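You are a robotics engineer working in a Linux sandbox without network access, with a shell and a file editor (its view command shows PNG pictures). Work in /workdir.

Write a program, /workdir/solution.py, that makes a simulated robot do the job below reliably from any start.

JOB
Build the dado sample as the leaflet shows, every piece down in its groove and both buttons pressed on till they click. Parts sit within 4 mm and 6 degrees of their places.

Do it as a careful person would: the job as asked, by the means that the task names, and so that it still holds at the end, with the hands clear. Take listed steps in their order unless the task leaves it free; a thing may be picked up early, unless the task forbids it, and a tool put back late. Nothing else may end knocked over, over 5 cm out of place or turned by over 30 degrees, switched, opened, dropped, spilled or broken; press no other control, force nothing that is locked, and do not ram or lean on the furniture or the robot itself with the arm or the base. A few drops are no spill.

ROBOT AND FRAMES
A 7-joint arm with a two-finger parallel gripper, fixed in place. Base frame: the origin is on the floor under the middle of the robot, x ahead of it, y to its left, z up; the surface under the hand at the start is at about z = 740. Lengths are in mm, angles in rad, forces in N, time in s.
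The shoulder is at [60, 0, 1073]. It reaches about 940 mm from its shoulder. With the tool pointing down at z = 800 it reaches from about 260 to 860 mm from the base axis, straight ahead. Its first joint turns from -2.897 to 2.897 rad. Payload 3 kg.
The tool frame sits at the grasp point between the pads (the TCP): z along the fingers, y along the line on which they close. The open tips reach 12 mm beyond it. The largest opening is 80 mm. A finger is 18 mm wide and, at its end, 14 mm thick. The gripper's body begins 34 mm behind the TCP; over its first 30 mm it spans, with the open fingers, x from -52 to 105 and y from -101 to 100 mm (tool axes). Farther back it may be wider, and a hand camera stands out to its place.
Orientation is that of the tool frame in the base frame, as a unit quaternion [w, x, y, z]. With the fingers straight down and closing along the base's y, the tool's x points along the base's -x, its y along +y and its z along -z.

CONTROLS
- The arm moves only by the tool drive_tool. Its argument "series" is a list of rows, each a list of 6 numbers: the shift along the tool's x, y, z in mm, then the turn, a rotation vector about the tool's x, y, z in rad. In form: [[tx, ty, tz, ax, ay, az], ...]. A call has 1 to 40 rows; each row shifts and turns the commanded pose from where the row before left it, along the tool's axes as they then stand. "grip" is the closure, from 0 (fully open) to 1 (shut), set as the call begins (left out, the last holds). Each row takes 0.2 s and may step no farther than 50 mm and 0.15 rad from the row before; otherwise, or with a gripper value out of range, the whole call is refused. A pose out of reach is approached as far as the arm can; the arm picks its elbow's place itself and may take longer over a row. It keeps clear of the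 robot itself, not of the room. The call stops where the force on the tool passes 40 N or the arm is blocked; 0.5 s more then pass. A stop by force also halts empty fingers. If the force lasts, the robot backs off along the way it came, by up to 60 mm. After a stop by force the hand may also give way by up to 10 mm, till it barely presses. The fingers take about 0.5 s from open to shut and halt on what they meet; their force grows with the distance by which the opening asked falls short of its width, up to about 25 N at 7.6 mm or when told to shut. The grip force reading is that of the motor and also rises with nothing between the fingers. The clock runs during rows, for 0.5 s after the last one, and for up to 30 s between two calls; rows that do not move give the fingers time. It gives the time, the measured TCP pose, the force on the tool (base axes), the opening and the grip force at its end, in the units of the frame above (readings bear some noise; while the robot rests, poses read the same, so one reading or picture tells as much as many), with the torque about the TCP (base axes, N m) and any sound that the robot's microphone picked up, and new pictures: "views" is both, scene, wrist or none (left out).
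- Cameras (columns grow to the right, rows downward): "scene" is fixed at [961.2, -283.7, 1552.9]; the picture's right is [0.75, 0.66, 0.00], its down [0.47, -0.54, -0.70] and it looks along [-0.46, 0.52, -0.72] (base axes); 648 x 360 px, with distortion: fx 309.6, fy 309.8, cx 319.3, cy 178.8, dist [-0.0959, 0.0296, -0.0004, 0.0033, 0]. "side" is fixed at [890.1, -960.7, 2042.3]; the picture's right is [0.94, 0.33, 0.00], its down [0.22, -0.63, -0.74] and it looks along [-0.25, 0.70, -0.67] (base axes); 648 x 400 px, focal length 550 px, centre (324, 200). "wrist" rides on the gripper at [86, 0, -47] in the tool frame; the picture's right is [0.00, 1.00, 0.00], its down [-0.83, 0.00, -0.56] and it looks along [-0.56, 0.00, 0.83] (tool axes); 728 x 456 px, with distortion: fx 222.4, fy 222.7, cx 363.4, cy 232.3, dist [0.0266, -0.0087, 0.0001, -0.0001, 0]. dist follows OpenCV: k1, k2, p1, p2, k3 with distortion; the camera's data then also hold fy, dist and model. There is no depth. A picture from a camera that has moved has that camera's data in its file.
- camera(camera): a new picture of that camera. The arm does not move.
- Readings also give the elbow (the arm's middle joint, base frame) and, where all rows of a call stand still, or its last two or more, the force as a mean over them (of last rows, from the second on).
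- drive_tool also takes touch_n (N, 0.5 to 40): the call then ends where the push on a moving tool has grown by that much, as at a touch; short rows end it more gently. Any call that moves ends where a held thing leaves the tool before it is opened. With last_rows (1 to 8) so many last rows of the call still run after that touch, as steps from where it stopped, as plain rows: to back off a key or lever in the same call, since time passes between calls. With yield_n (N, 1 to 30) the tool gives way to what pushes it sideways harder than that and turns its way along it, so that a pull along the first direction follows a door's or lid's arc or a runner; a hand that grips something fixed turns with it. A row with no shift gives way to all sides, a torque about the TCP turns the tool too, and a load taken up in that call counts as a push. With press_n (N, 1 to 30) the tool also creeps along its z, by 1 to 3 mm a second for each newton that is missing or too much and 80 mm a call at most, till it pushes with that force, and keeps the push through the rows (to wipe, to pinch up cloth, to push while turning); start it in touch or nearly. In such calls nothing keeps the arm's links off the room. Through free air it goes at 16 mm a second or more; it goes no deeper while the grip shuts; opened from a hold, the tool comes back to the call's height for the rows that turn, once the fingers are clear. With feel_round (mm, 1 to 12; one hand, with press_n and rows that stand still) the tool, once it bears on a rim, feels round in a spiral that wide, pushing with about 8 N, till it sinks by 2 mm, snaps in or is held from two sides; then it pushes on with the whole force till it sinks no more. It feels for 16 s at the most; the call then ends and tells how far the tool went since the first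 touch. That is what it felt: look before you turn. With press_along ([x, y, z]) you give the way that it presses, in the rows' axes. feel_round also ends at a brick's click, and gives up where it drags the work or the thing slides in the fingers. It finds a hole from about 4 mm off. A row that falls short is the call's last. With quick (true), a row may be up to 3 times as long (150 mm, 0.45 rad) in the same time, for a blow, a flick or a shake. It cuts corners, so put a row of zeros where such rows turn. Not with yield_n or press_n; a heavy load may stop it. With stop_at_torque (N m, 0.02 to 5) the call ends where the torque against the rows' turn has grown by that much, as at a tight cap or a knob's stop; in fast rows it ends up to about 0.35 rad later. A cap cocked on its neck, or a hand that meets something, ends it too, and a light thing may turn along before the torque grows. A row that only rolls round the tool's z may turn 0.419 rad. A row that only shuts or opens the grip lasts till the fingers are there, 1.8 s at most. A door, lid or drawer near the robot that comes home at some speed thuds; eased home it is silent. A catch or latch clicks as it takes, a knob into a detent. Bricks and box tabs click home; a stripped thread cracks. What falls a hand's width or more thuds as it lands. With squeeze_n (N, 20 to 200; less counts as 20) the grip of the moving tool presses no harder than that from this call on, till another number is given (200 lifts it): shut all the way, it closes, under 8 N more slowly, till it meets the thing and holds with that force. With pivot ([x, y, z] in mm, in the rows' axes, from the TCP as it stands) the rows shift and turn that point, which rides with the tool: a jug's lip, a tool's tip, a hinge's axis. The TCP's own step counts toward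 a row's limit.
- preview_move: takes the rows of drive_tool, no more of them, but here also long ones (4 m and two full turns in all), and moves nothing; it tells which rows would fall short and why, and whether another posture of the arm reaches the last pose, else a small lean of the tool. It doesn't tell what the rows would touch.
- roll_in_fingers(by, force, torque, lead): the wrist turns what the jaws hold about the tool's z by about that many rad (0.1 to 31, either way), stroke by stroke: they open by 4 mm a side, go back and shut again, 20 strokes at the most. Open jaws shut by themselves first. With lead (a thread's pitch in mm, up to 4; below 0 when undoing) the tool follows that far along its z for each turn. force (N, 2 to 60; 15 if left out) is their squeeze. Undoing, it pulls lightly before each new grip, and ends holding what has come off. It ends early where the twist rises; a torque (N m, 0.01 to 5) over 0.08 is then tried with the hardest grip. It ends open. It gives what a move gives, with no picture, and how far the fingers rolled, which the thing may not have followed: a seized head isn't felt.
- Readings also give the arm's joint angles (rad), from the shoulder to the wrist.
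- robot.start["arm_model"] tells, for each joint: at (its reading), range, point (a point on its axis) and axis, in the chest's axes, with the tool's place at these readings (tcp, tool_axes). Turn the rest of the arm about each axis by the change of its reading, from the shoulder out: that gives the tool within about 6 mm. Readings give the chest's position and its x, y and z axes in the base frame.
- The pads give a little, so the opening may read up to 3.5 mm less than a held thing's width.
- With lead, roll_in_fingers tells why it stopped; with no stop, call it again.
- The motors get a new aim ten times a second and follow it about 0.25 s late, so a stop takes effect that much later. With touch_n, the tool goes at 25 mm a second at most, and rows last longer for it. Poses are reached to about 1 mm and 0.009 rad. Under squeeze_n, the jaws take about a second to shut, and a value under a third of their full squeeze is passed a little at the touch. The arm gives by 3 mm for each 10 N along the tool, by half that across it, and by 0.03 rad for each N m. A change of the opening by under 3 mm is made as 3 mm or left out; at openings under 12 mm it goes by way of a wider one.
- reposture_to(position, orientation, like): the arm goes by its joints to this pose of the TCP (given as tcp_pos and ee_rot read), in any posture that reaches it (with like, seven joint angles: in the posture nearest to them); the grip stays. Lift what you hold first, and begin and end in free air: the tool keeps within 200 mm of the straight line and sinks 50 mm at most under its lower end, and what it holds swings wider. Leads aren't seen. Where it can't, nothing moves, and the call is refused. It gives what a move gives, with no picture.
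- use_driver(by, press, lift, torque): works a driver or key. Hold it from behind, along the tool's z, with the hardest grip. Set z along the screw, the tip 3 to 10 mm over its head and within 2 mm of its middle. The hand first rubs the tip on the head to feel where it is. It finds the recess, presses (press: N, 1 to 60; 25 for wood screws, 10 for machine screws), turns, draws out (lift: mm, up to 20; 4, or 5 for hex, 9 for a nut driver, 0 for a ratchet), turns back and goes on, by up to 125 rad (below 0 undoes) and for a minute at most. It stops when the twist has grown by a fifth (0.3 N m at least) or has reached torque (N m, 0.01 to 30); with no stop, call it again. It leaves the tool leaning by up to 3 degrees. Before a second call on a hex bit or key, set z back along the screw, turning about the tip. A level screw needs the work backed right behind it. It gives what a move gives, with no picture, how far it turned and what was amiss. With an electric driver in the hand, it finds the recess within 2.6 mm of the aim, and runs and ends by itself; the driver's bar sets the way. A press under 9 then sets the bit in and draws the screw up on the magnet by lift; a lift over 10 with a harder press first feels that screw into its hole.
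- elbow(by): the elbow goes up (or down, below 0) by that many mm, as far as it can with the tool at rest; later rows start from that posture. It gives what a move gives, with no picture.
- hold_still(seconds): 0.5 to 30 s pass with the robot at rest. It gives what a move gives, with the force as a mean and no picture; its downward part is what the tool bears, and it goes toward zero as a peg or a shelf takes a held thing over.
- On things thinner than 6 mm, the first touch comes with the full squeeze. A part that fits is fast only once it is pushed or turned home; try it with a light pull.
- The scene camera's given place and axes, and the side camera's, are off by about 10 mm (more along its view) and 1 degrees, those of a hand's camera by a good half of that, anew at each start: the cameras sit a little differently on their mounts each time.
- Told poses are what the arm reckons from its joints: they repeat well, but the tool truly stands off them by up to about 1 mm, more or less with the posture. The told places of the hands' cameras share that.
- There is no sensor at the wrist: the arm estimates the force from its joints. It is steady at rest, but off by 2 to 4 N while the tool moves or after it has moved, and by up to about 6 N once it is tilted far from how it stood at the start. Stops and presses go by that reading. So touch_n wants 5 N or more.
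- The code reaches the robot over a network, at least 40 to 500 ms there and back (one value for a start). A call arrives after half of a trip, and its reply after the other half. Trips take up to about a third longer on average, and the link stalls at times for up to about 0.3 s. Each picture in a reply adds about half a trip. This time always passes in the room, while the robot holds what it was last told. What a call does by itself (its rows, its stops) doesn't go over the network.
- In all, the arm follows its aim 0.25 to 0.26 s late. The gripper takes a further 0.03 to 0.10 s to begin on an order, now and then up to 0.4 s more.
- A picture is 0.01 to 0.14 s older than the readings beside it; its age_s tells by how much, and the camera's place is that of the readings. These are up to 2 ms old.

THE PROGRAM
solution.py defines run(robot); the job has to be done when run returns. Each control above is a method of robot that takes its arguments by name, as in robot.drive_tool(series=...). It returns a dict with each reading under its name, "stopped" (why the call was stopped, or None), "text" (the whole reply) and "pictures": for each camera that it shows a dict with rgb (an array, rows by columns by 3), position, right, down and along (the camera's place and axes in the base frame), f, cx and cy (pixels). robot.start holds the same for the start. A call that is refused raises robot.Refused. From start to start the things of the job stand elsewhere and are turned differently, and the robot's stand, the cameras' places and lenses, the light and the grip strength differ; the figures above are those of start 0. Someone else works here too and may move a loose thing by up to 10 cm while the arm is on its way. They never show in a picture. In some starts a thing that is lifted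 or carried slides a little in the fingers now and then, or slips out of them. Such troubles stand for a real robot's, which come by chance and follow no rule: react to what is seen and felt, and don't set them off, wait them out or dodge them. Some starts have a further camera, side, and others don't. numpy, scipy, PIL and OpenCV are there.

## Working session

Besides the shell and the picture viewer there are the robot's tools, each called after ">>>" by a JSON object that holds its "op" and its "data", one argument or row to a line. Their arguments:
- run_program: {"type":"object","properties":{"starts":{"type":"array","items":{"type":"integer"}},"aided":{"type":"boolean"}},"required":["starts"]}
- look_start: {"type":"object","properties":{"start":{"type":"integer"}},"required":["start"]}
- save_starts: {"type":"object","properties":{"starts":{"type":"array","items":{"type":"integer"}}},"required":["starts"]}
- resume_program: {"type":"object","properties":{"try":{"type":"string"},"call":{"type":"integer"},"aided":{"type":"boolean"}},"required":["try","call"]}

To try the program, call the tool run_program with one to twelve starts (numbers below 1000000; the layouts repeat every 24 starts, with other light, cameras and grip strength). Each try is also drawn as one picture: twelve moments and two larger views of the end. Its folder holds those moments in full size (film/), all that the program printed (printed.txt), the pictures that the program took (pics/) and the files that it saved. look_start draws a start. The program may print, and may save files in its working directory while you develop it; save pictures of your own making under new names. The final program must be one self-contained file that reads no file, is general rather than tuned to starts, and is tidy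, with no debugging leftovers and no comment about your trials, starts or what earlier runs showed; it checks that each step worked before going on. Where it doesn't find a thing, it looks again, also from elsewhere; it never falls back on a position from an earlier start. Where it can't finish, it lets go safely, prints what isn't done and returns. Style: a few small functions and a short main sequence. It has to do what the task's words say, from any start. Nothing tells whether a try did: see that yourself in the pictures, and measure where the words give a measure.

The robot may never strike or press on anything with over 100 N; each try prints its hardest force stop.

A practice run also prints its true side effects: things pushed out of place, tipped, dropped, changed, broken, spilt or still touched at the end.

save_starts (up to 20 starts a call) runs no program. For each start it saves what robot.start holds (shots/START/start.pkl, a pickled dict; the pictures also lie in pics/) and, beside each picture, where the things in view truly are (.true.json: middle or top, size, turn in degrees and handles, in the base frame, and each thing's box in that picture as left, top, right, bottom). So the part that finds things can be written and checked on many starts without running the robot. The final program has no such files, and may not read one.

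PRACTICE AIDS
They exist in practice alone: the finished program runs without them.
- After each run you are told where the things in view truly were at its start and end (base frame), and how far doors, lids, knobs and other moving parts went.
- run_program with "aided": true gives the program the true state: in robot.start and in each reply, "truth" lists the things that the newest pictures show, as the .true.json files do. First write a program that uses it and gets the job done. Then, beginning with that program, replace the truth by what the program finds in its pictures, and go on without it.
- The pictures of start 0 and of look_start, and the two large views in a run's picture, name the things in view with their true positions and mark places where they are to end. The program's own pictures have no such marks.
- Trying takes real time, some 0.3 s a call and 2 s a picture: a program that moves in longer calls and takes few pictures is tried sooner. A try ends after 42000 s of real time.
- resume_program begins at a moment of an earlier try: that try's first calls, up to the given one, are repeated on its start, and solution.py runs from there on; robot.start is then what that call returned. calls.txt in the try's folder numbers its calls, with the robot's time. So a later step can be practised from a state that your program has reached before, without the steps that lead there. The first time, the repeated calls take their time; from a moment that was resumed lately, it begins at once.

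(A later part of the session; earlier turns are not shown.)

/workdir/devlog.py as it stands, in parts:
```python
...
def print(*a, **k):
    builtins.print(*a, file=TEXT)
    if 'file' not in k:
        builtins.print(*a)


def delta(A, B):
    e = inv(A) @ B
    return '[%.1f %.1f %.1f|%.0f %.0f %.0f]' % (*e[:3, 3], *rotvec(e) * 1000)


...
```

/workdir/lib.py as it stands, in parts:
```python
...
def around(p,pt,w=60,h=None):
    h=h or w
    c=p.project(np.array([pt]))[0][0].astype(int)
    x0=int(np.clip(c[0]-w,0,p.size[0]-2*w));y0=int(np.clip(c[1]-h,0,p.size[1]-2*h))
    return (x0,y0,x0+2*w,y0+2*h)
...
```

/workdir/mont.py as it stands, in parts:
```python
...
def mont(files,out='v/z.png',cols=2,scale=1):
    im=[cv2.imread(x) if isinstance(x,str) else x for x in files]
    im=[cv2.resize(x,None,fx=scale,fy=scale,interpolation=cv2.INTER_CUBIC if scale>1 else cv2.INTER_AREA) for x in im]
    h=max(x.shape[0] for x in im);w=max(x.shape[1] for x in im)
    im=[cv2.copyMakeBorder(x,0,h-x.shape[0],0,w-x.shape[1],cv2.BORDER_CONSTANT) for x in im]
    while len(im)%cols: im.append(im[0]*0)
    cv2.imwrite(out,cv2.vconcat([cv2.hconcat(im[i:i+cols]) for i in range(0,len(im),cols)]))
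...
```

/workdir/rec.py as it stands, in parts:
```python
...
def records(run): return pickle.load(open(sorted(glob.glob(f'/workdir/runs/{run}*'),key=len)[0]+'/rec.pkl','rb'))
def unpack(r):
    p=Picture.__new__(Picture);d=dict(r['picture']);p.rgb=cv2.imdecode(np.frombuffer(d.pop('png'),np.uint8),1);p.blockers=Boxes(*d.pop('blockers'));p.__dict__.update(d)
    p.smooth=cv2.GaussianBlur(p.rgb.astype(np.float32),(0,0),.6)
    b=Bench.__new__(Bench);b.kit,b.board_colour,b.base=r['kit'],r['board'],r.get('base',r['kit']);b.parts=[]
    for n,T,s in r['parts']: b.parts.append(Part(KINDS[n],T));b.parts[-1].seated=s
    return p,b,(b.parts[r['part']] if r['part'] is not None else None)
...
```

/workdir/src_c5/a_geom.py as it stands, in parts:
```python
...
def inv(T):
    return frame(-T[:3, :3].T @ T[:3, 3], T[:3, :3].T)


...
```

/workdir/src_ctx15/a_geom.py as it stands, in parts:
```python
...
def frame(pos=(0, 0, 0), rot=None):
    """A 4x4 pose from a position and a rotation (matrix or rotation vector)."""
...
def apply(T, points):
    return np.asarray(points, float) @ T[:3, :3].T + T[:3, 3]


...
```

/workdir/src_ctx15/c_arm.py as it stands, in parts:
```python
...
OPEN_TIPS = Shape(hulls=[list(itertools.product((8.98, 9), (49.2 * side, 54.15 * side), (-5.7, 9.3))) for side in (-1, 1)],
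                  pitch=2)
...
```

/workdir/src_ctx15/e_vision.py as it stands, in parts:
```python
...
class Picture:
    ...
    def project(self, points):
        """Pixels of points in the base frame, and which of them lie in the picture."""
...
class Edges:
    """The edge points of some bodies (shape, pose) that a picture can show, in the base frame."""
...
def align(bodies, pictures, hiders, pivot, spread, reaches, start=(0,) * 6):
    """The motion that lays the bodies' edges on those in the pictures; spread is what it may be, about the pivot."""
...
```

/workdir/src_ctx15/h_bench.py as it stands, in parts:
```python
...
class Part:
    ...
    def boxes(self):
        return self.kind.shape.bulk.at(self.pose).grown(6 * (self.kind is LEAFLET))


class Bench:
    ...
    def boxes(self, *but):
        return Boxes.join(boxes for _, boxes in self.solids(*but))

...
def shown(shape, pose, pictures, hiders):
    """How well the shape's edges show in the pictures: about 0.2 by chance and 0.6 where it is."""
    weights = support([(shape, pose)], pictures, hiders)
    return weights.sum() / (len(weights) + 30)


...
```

View /workdir/v/z.png

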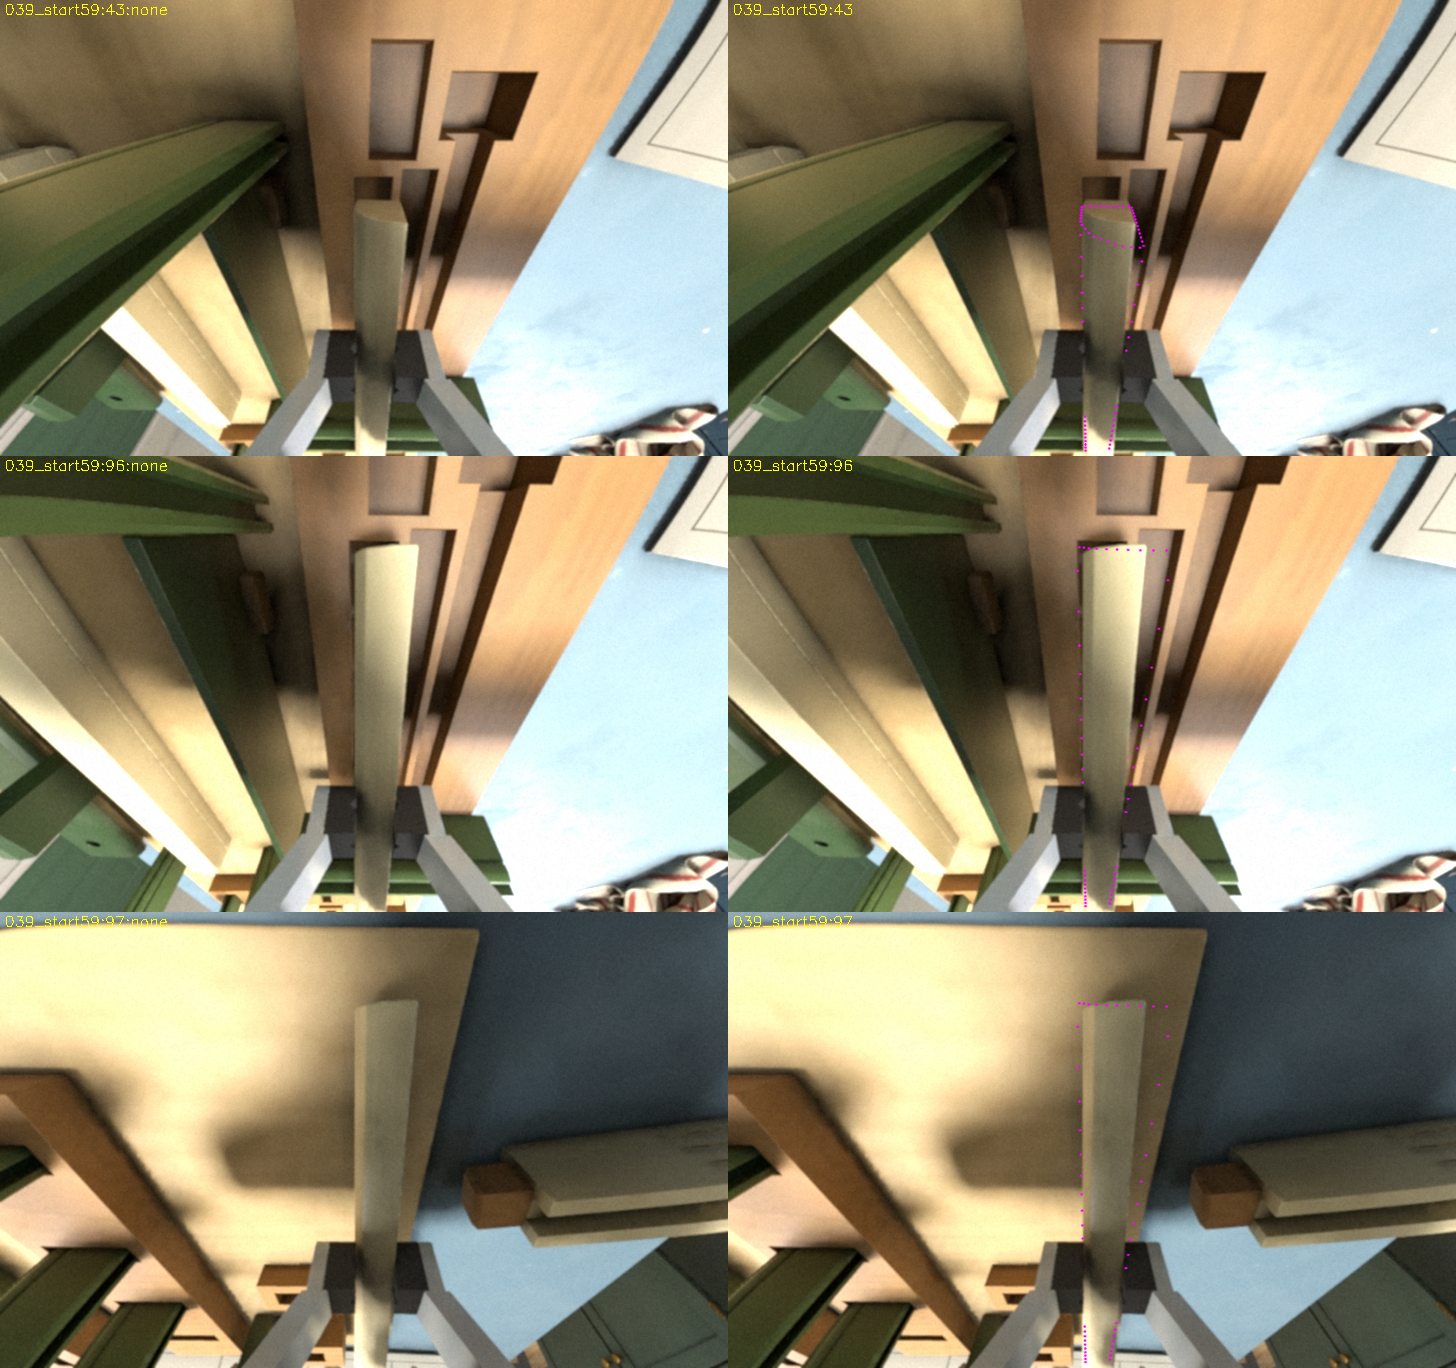

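```bash
cd /workdir; export OMP_NUM_THREADS=1; cat src/c_arm.py; grep -h "grip shoe" runs/03[89]*/log.txt | cut -c1-90 | head -40; grep -h " kit " runs/03[289]*/log.txt | cut -c1-100
```

```text
# ---------------------------------------------------------------- the arm

HEAD, WRIST_OFFSET = 207.0, 88.0  # the sixth joint lies this far behind and beside the TCP
ROBOT_FOOT = Boxes.of([(-150, 200, -150, 150, 0, 1250)])
PALM = Boxes.of([(-21, 21, -102, 102, -46, -34), (-26, 26, -104, 104, -62, -46), (-32, 32, -104, 104, -105, -62),
                 (-52, -30, -18, 18, -84, -41), (70, 108, -18, 18, -80, -38), (20, 90, -8, 8, -108, -58),
                 (-45, 45, -45, 45, -165, -100), (-33, 33, -100, 0, -145, -100)])
OPEN_TIPS = Shape(hulls=[list(itertools.product((8.98, 9), (49.2 * side, 54.15 * side), (-5.7, 9.3))) for side in (-1, 1)],
                  pitch=2)


def finger_boxes(opening):
    rows = []
    for side in (-1, 1):
        for half, inner, outer, z0, z1 in ((9, 0, 14.5, -6, 12), (10, 1, 21, -13, -6), (10.5, 3, 27, -36, -13)):
            rows.append((-half, half, side * (opening / 2 + inner), side * (opening / 2 + outer), z0, z1))
    return Boxes.of(rows)


def tips_at(point, turn, opening):
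    """The tool's pose, turned like this, that has the middle of the fingers' lowest face or edge at a point."""
    tips = finger_boxes(opening).at(turn).corners()
    return shifted(turn, point - tips[tips[:, 2] < tips[:, 2].min() + 0.1].mean(0))


@functools.lru_cache
def hand_boxes(opening):
    return Boxes.join([PALM, finger_boxes(opening)])


class Kinematics:
    """The arm's joints, from the model that the robot tells."""

    def __init__(self, start):
        model = start["arm_model"]
        chest = frame(start["chest position"], np.array(start["chest axes"]).T)
        self.at = np.array(model["at"])
        self.low, self.high = np.array(model["range"]).T
        self.points = apply(chest, model["point"])
        self.axes = unit(np.array(model["axis"]) @ chest[:3, :3].T)
        self.tool = chest @ frame(model["tcp"], Rotation.from_matrix(np.array(model["tool_axes"]).T).as_matrix())

    def chain(self, q):
        """The tool's pose and each joint's point and axis."""
        T, points, axes = np.eye(4), [], []
        for p, a, angle in zip(self.points, self.axes, q - self.at):
            points.append(T[:3, :3] @ p + T[:3, 3])
            axes.append(T[:3, :3] @ a)
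            step = frame(rot=a * angle)
            step[:3, 3] = p - step[:3, :3] @ p
            T = T @ step
        return T @ self.tool, np.array(points), np.array(axes)

    def margin(self, q):
        return min((q - self.low).min(), (self.high - q).min())

    def solve(self, goal, q, easing=0):
        """Joint angles near q that reach the goal, drawn off their limits for some rounds; None if there are none."""
        q = np.array(q, float)
        for k in range(easing + 20):
            T, points, axes = self.chain(q)
            miss = np.r_[(goal[:3, 3] - T[:3, 3]) / 300, cv2.Rodrigues(goal[:3, :3] @ T[:3, :3].T)[0][:, 0]]
            if np.abs(miss).max() < 2e-3 and k >= easing:
                return q
            J = np.r_[np.cross(axes, T[:3, 3] - points).T / 300, axes.T]
            back = J.T @ inv(J @ J.T + 1e-3 * np.eye(6))
            ease = np.maximum(self.low + 0.35 - q, 0) - np.maximum(q - self.high + 0.35, 0)
            ease[2] -= 0.2 * q[2]
            step = back @ miss + (ease - back @ J @ ease) * (k < easing)
            q = np.clip(q + step / max(1, np.abs(step).max() / 0.5), self.low, self.high)
        return None

    def within_reach(self, tools):
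        """Whether the stretched arm, 717 mm from shoulder to wrist, would get to these tool poses."""
        head = tools[..., :3, 3] - HEAD * tools[..., :3, 2] - self.points[1]
        along = (head * tools[..., :3, 2]).sum(-1)
        return np.hypot(np.sqrt((head ** 2).sum(-1) - along ** 2) - WRIST_OFFSET, along) < 717

    def posture(self, goal):
        """Joint angles, with the elbow up, for a tool pose; None if it is out of reach."""
        wrist = apply(goal, -HEAD * Z) - self.points[1]
        q = np.array([np.arctan2(wrist[1], wrist[0]), 0.3, 0, 1.9, 0, 0.8, 0])
        twist = (inv(self.chain(q)[0]) @ goal)[:3, :3]
        roll = np.arctan2(twist[1, 0] - twist[0, 1], twist[0, 0] + twist[1, 1])
        middle = (self.low[6] + self.high[6]) / 2
        q[6] = np.clip((roll - middle + np.pi) % (2 * np.pi) - np.pi + middle, self.low[6], self.high[6])
        return self.solve(goal, q, 10) if self.within_reach(goal) else None

    def strain(self, q):
        """How awkward a posture is, with the elbow swung out or a joint near its end; infinite if it won't do."""
        return np.inf if q is None or self.margin(q) < 0.08 else abs(q[2]) + 8 * max(0, 0.25 - self.margin(q))

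    def links(self, q):
        """Boxes round the wrist and the forearm."""
        T, points, axes = self.chain(q)
        head, forearm = apply(T, -HEAD * Z), unit(np.cross(axes[5], axes[4]))
        wrist_axes = np.c_[np.cross(axes[5], axes[6]), axes[5], axes[6]]
        return Boxes(np.array([head, points[5], points[5] - 130 * axes[4]]),
                     np.array([wrist_axes, wrist_axes, np.c_[forearm, axes[4], axes[5]]]),
                     np.array([(48, 65, 58), (52, 95, 55), (58, 170, 105)], float))
 313   98    grip shoe  [-0.3 0.4 -0.7|0 1 0] 13.1 26.2
 582  276    grip shoe  [0.1 -0.5 0.5|3 1 -4] 13.0 32.7
 644  282    grip shoe  [-0.4 0.6 -0.3|3 -3 0] 13.0 29.9
 406  139    grip shoe  [-0.1 -0.7 -0.8|2 -1 -2] 13.0 30.9
 574  326    grip shoe  [0.2 0.2 -0.1|-1 3 -2] 13.0 30.9
 385   94    grip shoe  [-0.2 -0.3 1.1|-0 1 4] 13.3 23.2
 356  162    grip shoe  [0.3 0.1 -0.7|-0 0 -2] 12.9 27.2
 321   96    grip shoe  [-0.2 0.0 -0.0|-7 4 2] 12.9 31.0
 456  152    grip shoe  [0.9 -0.1 0.4|1 -4 -1] 13.0 33.1
 424  156    grip shoe  [0.1 -0.0 0.4|3 -7 2] 13.2 29.5
 302   94    grip shoe  [0.1 -0.4 -0.3|-3 -2 1] 13.2 23.5
 426  197    grip shoe  [-0.0 0.1 -0.8|-4 0 -1] 12.8 40.4
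 346  102    grip shoe  [0.4 -0.6 -0.8|-3 4 6] 12.9 44.3
 485  188    grip shoe  [0.3 -0.5 0.1|-5 3 3] 13.0 30.7
 499  213    grip shoe  [0.2 -0.6 -0.5|-5 0 -3] 13.0 29.2
 465   93    grip shoe  [0.4 0.5 0.4|-2 0 1] 12.9 34.0
 481  104    grip shoe  [-0.2 -0.1 0.1|1 2 -3] 12.8 43.9
 529  172    grip shoe  [0.1 0.0 -0.3|0 1 -2] 12.9 34.6
 362  140    grip shoe  [0.3 -0.1 0.5|1 -4 3] 12.9 41.5
 562  263    grip shoe  [0.8 -0.4 -0.3|6 -2 -1] 12.8 43.5
 428  160    grip shoe  [-0.4 -0.1 -0.3|-2 1 6] 13.0 39.1
1171  682    grip shoe  [-0.1 0.4 -0.7|1 -0 -6] 12.9 36.1
1405  912    grip shoe  [0.5 0.5 0.3|3 3 1] 13.3 36.0
1501  999    grip shoe  [-0.0 -0.6 -0.0|1 2 -2] 12.9 35.9
1850 1365    grip shoe  [0.2 -0.5 -0.3|2 3 -0] 12.9 35.7
1923 1434    grip shoe  [0.3 -0.4 -0.1|-1 1 -2] 12.9 36.1
1999 1508    grip shoe  [0.0 0.1 -0.6|-3 1 -3] 12.9 35.6
2074 1581    grip shoe  [0.2 -0.1 -0.3|5 6 1] 12.9 36.2
2150 1654    grip shoe  [-0.2 -0.3 -0.0|-1 4 -2] 12.9 36.5
2336 1861    grip shoe  [-0.3 -0.1 -0.6|-3 -4 0] 17.5 35.9
2371 1895    grip shoe  [-0.3 0.6 0.2|1 2 0] 12.9 36.1
 520  148    grip shoe  [-0.1 -0.4 -0.6|-0 1 -4] 13.2 27.9
 392   99    grip shoe  [0.5 -0.4 -0.2|-3 -2 1] 13.0 40.3
 578  273    grip shoe  [-0.3 0.3 -0.1|3 -3 1] 13.0 39.7
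 468  119    grip shoe  [-0.5 0.4 -0.2|6 -5 -1] 13.3 27.2
  65   55    kit  7 0.32 [1.0 -5.3 -4.6|-1 0 6] [-4.3 -2.9 -0.5|-0 -0 0]
  66   54    kit  7 0.45 [0.5 2.8 -3.9|-7 3 8] [-0.1 5.1 -0.9|0 2 3]
  62   56    kit  7 0.37 [-0.6 5.0 -10.8|4 6 7] [-0.8 0.2 0.3|0 1 1]
  61   51    kit  7 0.46 [-1.6 5.6 -17.7|7 3 -4] [1.3 4.2 -0.1|0 0 0]
  67   69    kit  7 0.46 [2.6 -5.2 -4.0|-1 9 -12] [-5.6 -3.6 -0.6|-1 -0 0]
  57   56    kit  7 0.41 [-5.2 0.2 -3.2|1 6 -2] [2.5 -1.6 0.4|0 -0 -1]
  66   61    kit  7 0.36 [-2.6 -1.4 -10.1|-7 -2 -9] [10.1 -2.3 -1.1|0 1 0]
  52   49    kit  7 0.44 [-0.1 -1.5 -4.2|1 -3 6] [0.1 3.9 -0.0|-0 1 1]
  62   59    kit  7 0.42 [-1.7 5.9 -10.5|-2 7 -17] [2.7 4.2 0.2|0 -0 -0]
  58   48    kit  7 0.41 [1.3 -4.5 -0.7|1 3 -6] [-5.4 -2.7 0.0|0 -1 0]
  62   60    kit  7 0.36 [-7.0 1.2 -16.0|3 -2 3] [1.7 4.2 0.3|-0 1 1]
  57   56    kit  7 0.45 [1.0 -1.7 6.0|1 13 0] [-6.1 -2.1 0.0|0 2 1]
  46   54    kit  7 0.43 [7.3 -4.7 -12.3|-8 6 -5] [0.1 -2.8 -0.4|-0 0 3]
  46   61    kit  7 0.45 [-0.9 4.6 -12.9|-8 2 -3] [1.1 4.6 0.1|1 1 0]
  48   55    kit  7 0.33 [0.5 5.4 -9.2|-5 -0 -1] [1.8 4.4 -0.6|-1 1 1]
  47   52    kit  7 0.38 [0.4 4.0 -11.8|4 -4 -2] [-5.8 4.3 0.2|0 1 1]
  44   50    kit  7 0.41 [2.5 -6.3 -3.0|5 1 -8] [-0.3 -8.0 0.3|1 1 0]
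  43   55    kit  7 0.46 [-4.0 1.0 4.0|-7 -5 -8] [1.8 5.2 0.2|1 1 -0]
  41   53    kit  7 0.43 [-0.4 2.6 -1.5|-5 2 -9] [2.3 4.4 -0.2|0 1 1]
  39   49    kit  7 0.42 [-1.5 -4.0 0.9|-10 3 9] [1.8 4.1 -0.1|-0 0 1]
  48   52    kit  7 0.45 [3.9 1.3 12.0|-5 -2 3] [-5.0 4.3 -0.7|-0 1 1]
  45   51    kit  7 0.49 [2.0 2.3 -3.2|-2 1 8] [1.1 5.2 0.0|0 1 1]
  45   49    kit  7 0.45 [1.9 -1.7 -8.2|4 -5 -4] [1.1 -3.1 -0.4|-1 -1 1]
  49   56    kit  7 0.46 [2.8 4.1 -0.6|-3 -4 -1] [-4.6 4.9 0.2|0 -0 1]
  49   63    kit  7 0.47 [-1.6 2.9 -5.5|-1 8 5] [-6.1 -1.8 -0.3|1 1 0]
  44   55    kit  7 0.42 [1.4 2.7 -2.1|-1 2 -8] [-0.3 -1.1 -1.1|-1 2 1]
  41   49    kit  7 0.41 [1.2 -0.8 15.6|-4 3 -6] [-2.4 3.9 -0.1|-0 1 26]
  43   59    kit  7 0.37 [3.6 -5.4 4.1|-7 3 11] [-5.9 -2.8 0.1|0 1 0]
  44   60    kit  7 0.44 [-5.8 2.1 -4.1|-10 -4 -3] [1.4 4.7 0.1|1 0 -0]
  42   58    kit  7 0.47 [0.4 -4.9 -0.8|1 5 -7] [1.0 -1.7 0.4|0 -1 1]
  50   67    kit  7 0.39 [-4.9 -0.5 -0.8|2 3 11] [-4.1 -2.5 -0.5|-0 1 1]
  42   54    kit  7 0.45 [-1.9 -5.2 1.2|-14 -7 -13] [0.4 4.5 0.4|0 0 0]
  37   55    kit  7 0.30 [-4.5 -3.7 10.3|1 1 -9] [9.0 -2.1 -0.1|0 1 1]
  37   52    kit  7 0.38 [-5.1 1.3 5.4|5 -8 -3] [7.7 -2.3 0.0|1 1 1]
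  43   54    kit  7 0.44 [4.9 -4.0 3.3|3 0 3] [-5.0 -2.1 -0.1|0 1 1]
  35   48    kit  7 0.38 [1.1 -0.1 5.5|8 -3 2] [-4.9 -2.6 -0.4|0 2 -0]
```

```bash
cd /workdir; cat lib.py; cat src/g_arm.py
```

```text
import pickle,glob,json,time,sys,os
from mont import mont
for n in ['a_geom','b_shapes','b2_kit','b3_parts','c_arm','e_vision','f_find','g_arm','h_bench','i_plan','j_work']:
    if os.path.exists(f'/workdir/src/{n}.py'): exec(compile(open(f'/workdir/src/{n}.py').read(),f'src/{n}.py','exec'))
np.set_printoptions(suppress=True,precision=2,linewidth=200)
def load(run): return pickle.load(open(glob.glob(f'/workdir/runs/{run}/log.pkl')[0],'rb'))
def survey(s): return load(f'00[89]_start{s}')
def tcp(r):
    q=r['ee_rot']; return frame(r['tcp_pos'],Rotation.from_quat([*q[1:],q[0]]).as_matrix())
def wpics(log):
    out=[]
    for r in log:
        if 'wrist' not in r['pictures']: continue
        out.append(Picture(r['pictures']['wrist'],tcp(r),r['gripper_width']))
    return out
def truth(s):
    th={}
    for f in glob.glob(f'/workdir/shots/{s}/pics/*.true.json'):
        for t in json.load(open(f))['things']: th[(t['name'],tuple(t['centre']))]=t
    return list(th.values())
def truekit(s):
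    t=[t for t in truth(s) if t['name']=='skirting board'][0]
    return frame((*t['centre'][:2],752),np.radians(t['yaw'])*Z)@frame((0,92,0))
def overlay(p,things,box=None,s=2,hiders=None):
    x0,y0,x1,y1=box or (0,0,*p.size)
    im=cv2.resize(p.rgb[y0:y1,x0:x1,::-1],None,fx=s,fy=s,interpolation=cv2.INTER_CUBIC)
    if things:
        e=Edges(p,things,hiders or NOTHING)
        for q in p.project(e.points)[0]:
            cv2.circle(im,tuple((((q-(x0,y0)+.5)*s-.5)*16).astype(int)),10,(255,0,255),-1,cv2.LINE_AA,4)
    return im
def around(p,pt,w=60,h=None):
    h=h or w
    c=p.project(np.array([pt]))[0][0].astype(int)
    x0=int(np.clip(c[0]-w,0,p.size[0]-2*w));y0=int(np.clip(c[1]-h,0,p.size[1]-2*h))
    return (x0,y0,x0+2*w,y0+2*h)
def rect(p,T,r1,r2,s,grid=10,gamma=1):
    a=np.arange(r1[0],r1[1],1/s);b=np.arange(r2[1],r2[0],-1/s)
    A,B=np.meshgrid(a,b)
    uv=p.project(apply(T,np.stack([A,B,0*A],-1)))[0].astype(np.float32)
    im=cv2.remap(np.ascontiguousarray(p.rgb[:,:,::-1]),uv,None,cv2.INTER_CUBIC)
    im=np.clip(255*(im/255.)**gamma,0,255).astype(np.uint8)
    if grid:
      for x in np.arange(np.ceil(r1[0]/grid)*grid,r1[1],grid):
        cv2.putText(im,'%g'%x,(int((x-r1[0])*s)-10,12),0,.4,(255,0,255))
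        for y in np.arange(np.ceil(r2[0]/grid)*grid,r2[1],grid):
            cv2.circle(im,(int(round((x-r1[0])*s)),int(round((r2[1]-y)*s))),1,(255,0,255),-1)
      for y in np.arange(np.ceil(r2[0]/grid)*grid,r2[1],grid): cv2.putText(im,'%g'%y,(0,int((r2[1]-y)*s)+4),0,.4,(255,0,255))
    return im
def calibrated(s):
    f=f'/workdir/cache/cal{s}.pkl'
    log=survey(s);P=wpics(log)
    if os.path.exists(f): m,K=pickle.load(open(f,'rb'))
    else:
        K0,_=spot_board(P)
        R=[calibrate(P,K0@frame((0,d,0))) for d in (-15,0,15)]
        m,K,_=max(R,key=lambda r:r[2]); pickle.dump((m,K),open(f,'wb'))
    for p in P: p.pose=p.pose@m
    return P,m,K
exec(open('/workdir/devlog.py').read().replace('def LOG','def LOG0').replace('def print','def print0'));np.set_printoptions(precision=2)
def LOG(*a): pass


def paced(poses, stride):
    """Some of the closely spaced poses, so that a move starts and ends gently, and a pause."""
    n = int(len(poses) / stride) + 1
    t = np.arange(1, n + 1) / n
    return [poses[int(k)] for k in np.ceil((3 - 2 * t) * t * t * len(poses) - 1e-9) - 1] + [poses[-1]]


def stepped(a, b, pitch):
    """Evenly spaced joint angles from a (left out) to b."""
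    return np.linspace(a, b, int(np.ceil(np.abs(b - a).max() / pitch)) + 1)[1:]


class Arm:
    """The robot with what has been learnt of it: where its camera sits and how far its readings are off."""

    def __init__(self, robot):
        self.robot, self.reply, self.joints = robot, robot.start, Kinematics(robot.start)
        self.drift, self.mount, self.clicks = np.eye(4), np.eye(4), 0
        self.camera = inv(self.told) @ camera_pose(robot.start["pictures"]["wrist"])

    @property
    def told(self):
        w, x, y, z = self.reply["ee_rot"]
        return frame(self.reply["tcp_pos"], Rotation.from_quat([x, y, z, w]).as_matrix())

    @property
    def pose(self):
        return self.drift @ self.told

    @property
    def opening(self):
        return self.reply["gripper_width"]

    def drive(self, aims, **options):
        """Leads the tool through these poses. False if it was stopped or fell short."""
        poses = [self.pose]
        for aim in aims:
            poses += between(poses[-1], aim, 48, 8.3)
        steps = [inv(a) @ b for a, b in zip(poses, poses[1:])]
        for k in range(0, len(steps), 40):
            rows = [[*step[:3, 3].tolist(), *rotvec(step).tolist()] for step in steps[k:k + 40]]
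            self.reply = self.robot.drive_tool(series=rows, **options)
            self.clicks += any(sound in str(self.reply.get("heard")) for sound in ("snap", "click"))
            if self.reply["stopped"] or apart(self.pose, poses[k + len(rows)])[0] > 15:
                return False
        return True

    def follow(self, legs, stride=7, **options):
        return self.drive([pose for leg in legs for pose in paced(leg, stride)], **options)

    def rise(self, by):
        return self.follow([between(self.pose, shifted(self.pose, by * Z))])

    def grip(self, opening):
        self.drive([self.pose], grip=float(np.clip(1 - opening / 80, 0, 1)), squeeze_n=60)

    def settle(self, goal, points=((0, 0, 0),), within=0.25):
        """Brings points that ride with the tool to their places. The joints stick, so each try comes from a little above."""
        for k in range(12):
            misses = apply(goal, points) - apply(self.pose, points)
            miss = misses.mean(0)
            askew = k < 6 and (apart(self.pose, goal)[1] > 0.35 or np.abs(misses - miss)[:, :2].max() > 1.5 * within)
            if np.abs(miss * (1, 1, 0.4)).max() < within and not askew:
                return
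            aim = goal if askew else shifted(self.pose, miss)
            if not self.drive([shifted(aim, 2.5 * Z), aim, aim], touch_n=10):
                return

    def picture(self):
        """A picture from the hand. Its place is taken from the tool's, with which the camera's told place doesn't quite agree."""
        self.reply = {**self.reply, **self.robot.camera(camera="wrist")}
        data = self.reply["pictures"]["wrist"]
        tool = frame(self.reply["tcp_pos"], (camera_pose(data) @ inv(self.camera))[:3, :3])
        picture = Picture(data, tool, self.opening)
        picture.pose = tool @ self.camera @ self.mount
        return picture

    def looking(self, target, lean, bearing, distance):
        """The tool's pose that points the camera at a target, leaning from straight down towards a bearing."""
        view = turned(Z, bearing) @ turned(Y, -lean) @ frame(rot=np.c_[Y, X, -Z])
        return frame(target) @ view @ frame((0, 0, -distance)) @ inv(self.camera)

    def crossing(self, goal, obstacles, load):
        """Postures from over the tool to over the goal, on the lowest way that keeps arm and load well clear."""
        joints, body = self.joints, Boxes.join([hand_boxes(self.opening), load])

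        def clear(q):
            hand = body.at(joints.chain(q)[0])
            return min(hand.gap(ROBOT_FOOT), Boxes.join([hand, joints.links(q)]).gap(obstacles)) > 20
        ends, ways = [np.array(self.reply["joint angles"]), None], []
        for height in np.arange(min(self.pose[2, 3], goal[2, 3]), TABLE_Z + 560, 20):
            higher = [joints.posture(shifted(T, max(0, height - T[2, 3]) * Z)) for T in (self.pose, goal)]
            ends = [new if np.isfinite(joints.strain(new)) else old for old, new in zip(ends, higher)]
            if all(q is not None and clear(q) for q in ends):
                ways += [(height + 1500 * lift, np.array(ends) - lift * np.eye(7)[1], ends) for lift in (0, 0.15, 0.3, 0.5)]
                ways.sort(key=lambda way: way[0])
            while ways and (ways[0][0] <= height or height >= TABLE_Z + 540):
                _, lifted, (first, last) = ways.pop(0)
                knots = [first, *lifted, last]
                if all(clear(q) for a, b in zip(knots, knots[1:]) for q in stepped(a, b, 0.06)):
                    return [first] + [q for a, b in zip(knots, knots[1:]) for q in stepped(a, b, 0.8)]
        return None

    def travel(self, goal, hazards, load=NOTHING):
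        """Goes up, across and straight down to the goal, clear of the widest hazards that leave a way. False if it can't."""
        way = next(filter(None, (self.crossing(goal, obstacles, load) for obstacles in hazards)), None)
        risen = way is not None and self.rise(self.joints.chain(way[0])[0][2, 3] - self.pose[2, 3])
        if way is None or self.reply["stopped"]:
            return False
        for q in way[int(risen):]:
            T = self.joints.chain(q)[0]
            x, y, z, w = Rotation.from_matrix(T[:3, :3]).as_quat().tolist()
            try:
                self.reply = self.robot.reposture_to(position=T[:3, 3].tolist(), orientation=[w, x, y, z], like=q.tolist())
            except self.robot.Refused as refusal:
                print("REFUSED", refusal, q, self.reply["joint angles"])  # DEV
                return False
            if self.reply["stopped"]:
                return False
        return self.follow([between(self.pose, goal)])
```

```bash
cd /workdir; export OMP_NUM_THREADS=1; cat > t80.py <<'E'
from rec import *
ims=[]
for run,i in (('039_start59',42),('039_start58',3),('039_start64',3),('039_start59',3)):
    p,b,part=unpack(records(run)[i])
    e=Edges(p,[(OPEN_TIPS,p.tool)],of_hand=True)
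    for sx in (1,-1):
        box=around(p,apply(p.tool,(9,sx*50,0)),45)
        x0,y0,x1,y1=box;s=4
        im=cv2.resize(np.clip(255*(p.rgb[y0:y1,x0:x1,::-1]/255.)**.6,0,255).astype(np.uint8),None,fx=s,fy=s,interpolation=cv2.INTER_CUBIC)
        for q in p.project(e.points)[0]: cv2.circle(im,tuple((((q-(x0,y0)+.5)*s-.5)*16).astype(int)),14,(255,0,255),-1,cv2.LINE_AA,4)
        cv2.putText(im,run[4:],(4,14),0,.5,(0,255,255));ims.append(im)
mont(ims,cols=4)
for i in (43,44,90,96,97,102):
    p,b,part=unpack(records('039_start59')[i]);sh=part.kind.shape;h=b.boxes(part);rng=np.random.default_rng(0);res=[]
    for k in range(150):
        T=p.tool@frame(rng.normal(0,1,3)*(2,.5,3),rng.normal(0,1,3)*(.1,.05,.005))@inv(p.tool)@part.pose
        T=align([(sh,T)],[p],h,p.tool,(2,1,3,.1,.05,.02),(8,6,4,3,2,1.5))@T
        res.append((shown(sh,T,[p],h),delta(np.eye(4),inv(p.tool)@T@inv(part.pose)@p.tool)))
    print(i,*['%.2f %s'%r for r in sorted(res)[::-1][:4]])
E
python t80.py
```

```text
43 0.34 [1.8 -0.6 -0.5|-45 -176 -1] 0.34 [1.7 -0.7 -0.8|-55 -171 -1] 0.33 [0.4 0.2 2.8|-34 -125 -9] 0.31 [0.5 0.0 2.5|-31 -131 -7]
44 0.43 [0.5 -0.3 -0.9|-21 -7 -0] 0.43 [0.4 -0.3 -0.8|-19 -5 0] 0.43 [0.5 -0.4 -1.0|-23 -7 -0] 0.43 [0.5 -0.3 -0.9|-20 -7 -0]
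90 0.28 [0.4 -0.4 -5.1|-33 -37 15] 0.27 [3.1 0.4 -2.9|35 -15 11] 0.27 [1.2 -0.9 -0.1|-95 -191 -6] 0.26 [1.7 0.1 -3.6|-32 -4 5]
96 0.30 [1.0 -0.5 2.2|-36 -15 14] 0.27 [1.5 0.0 -1.6|5 -169 9] 0.25 [1.3 -0.5 -2.0|-60 -156 2] 0.24 [-0.3 -0.5 2.2|-30 -18 13]
97 0.27 [2.1 -1.0 -0.9|-77 -218 -2] 0.26 [0.6 -0.1 1.1|167 -68 -20] 0.25 [0.5 0.1 -5.1|17 -22 15] 0.23 [0.4 -0.5 -5.9|-47 -16 15]
102 0.27 [1.3 -0.2 0.2|-26 -34 8] 0.24 [1.2 0.9 -1.8|14 -15 -4] 0.24 [2.9 0.2 1.3|23 -38 9] 0.24 [1.2 0.2 -3.5|-66 -14 -4]
```

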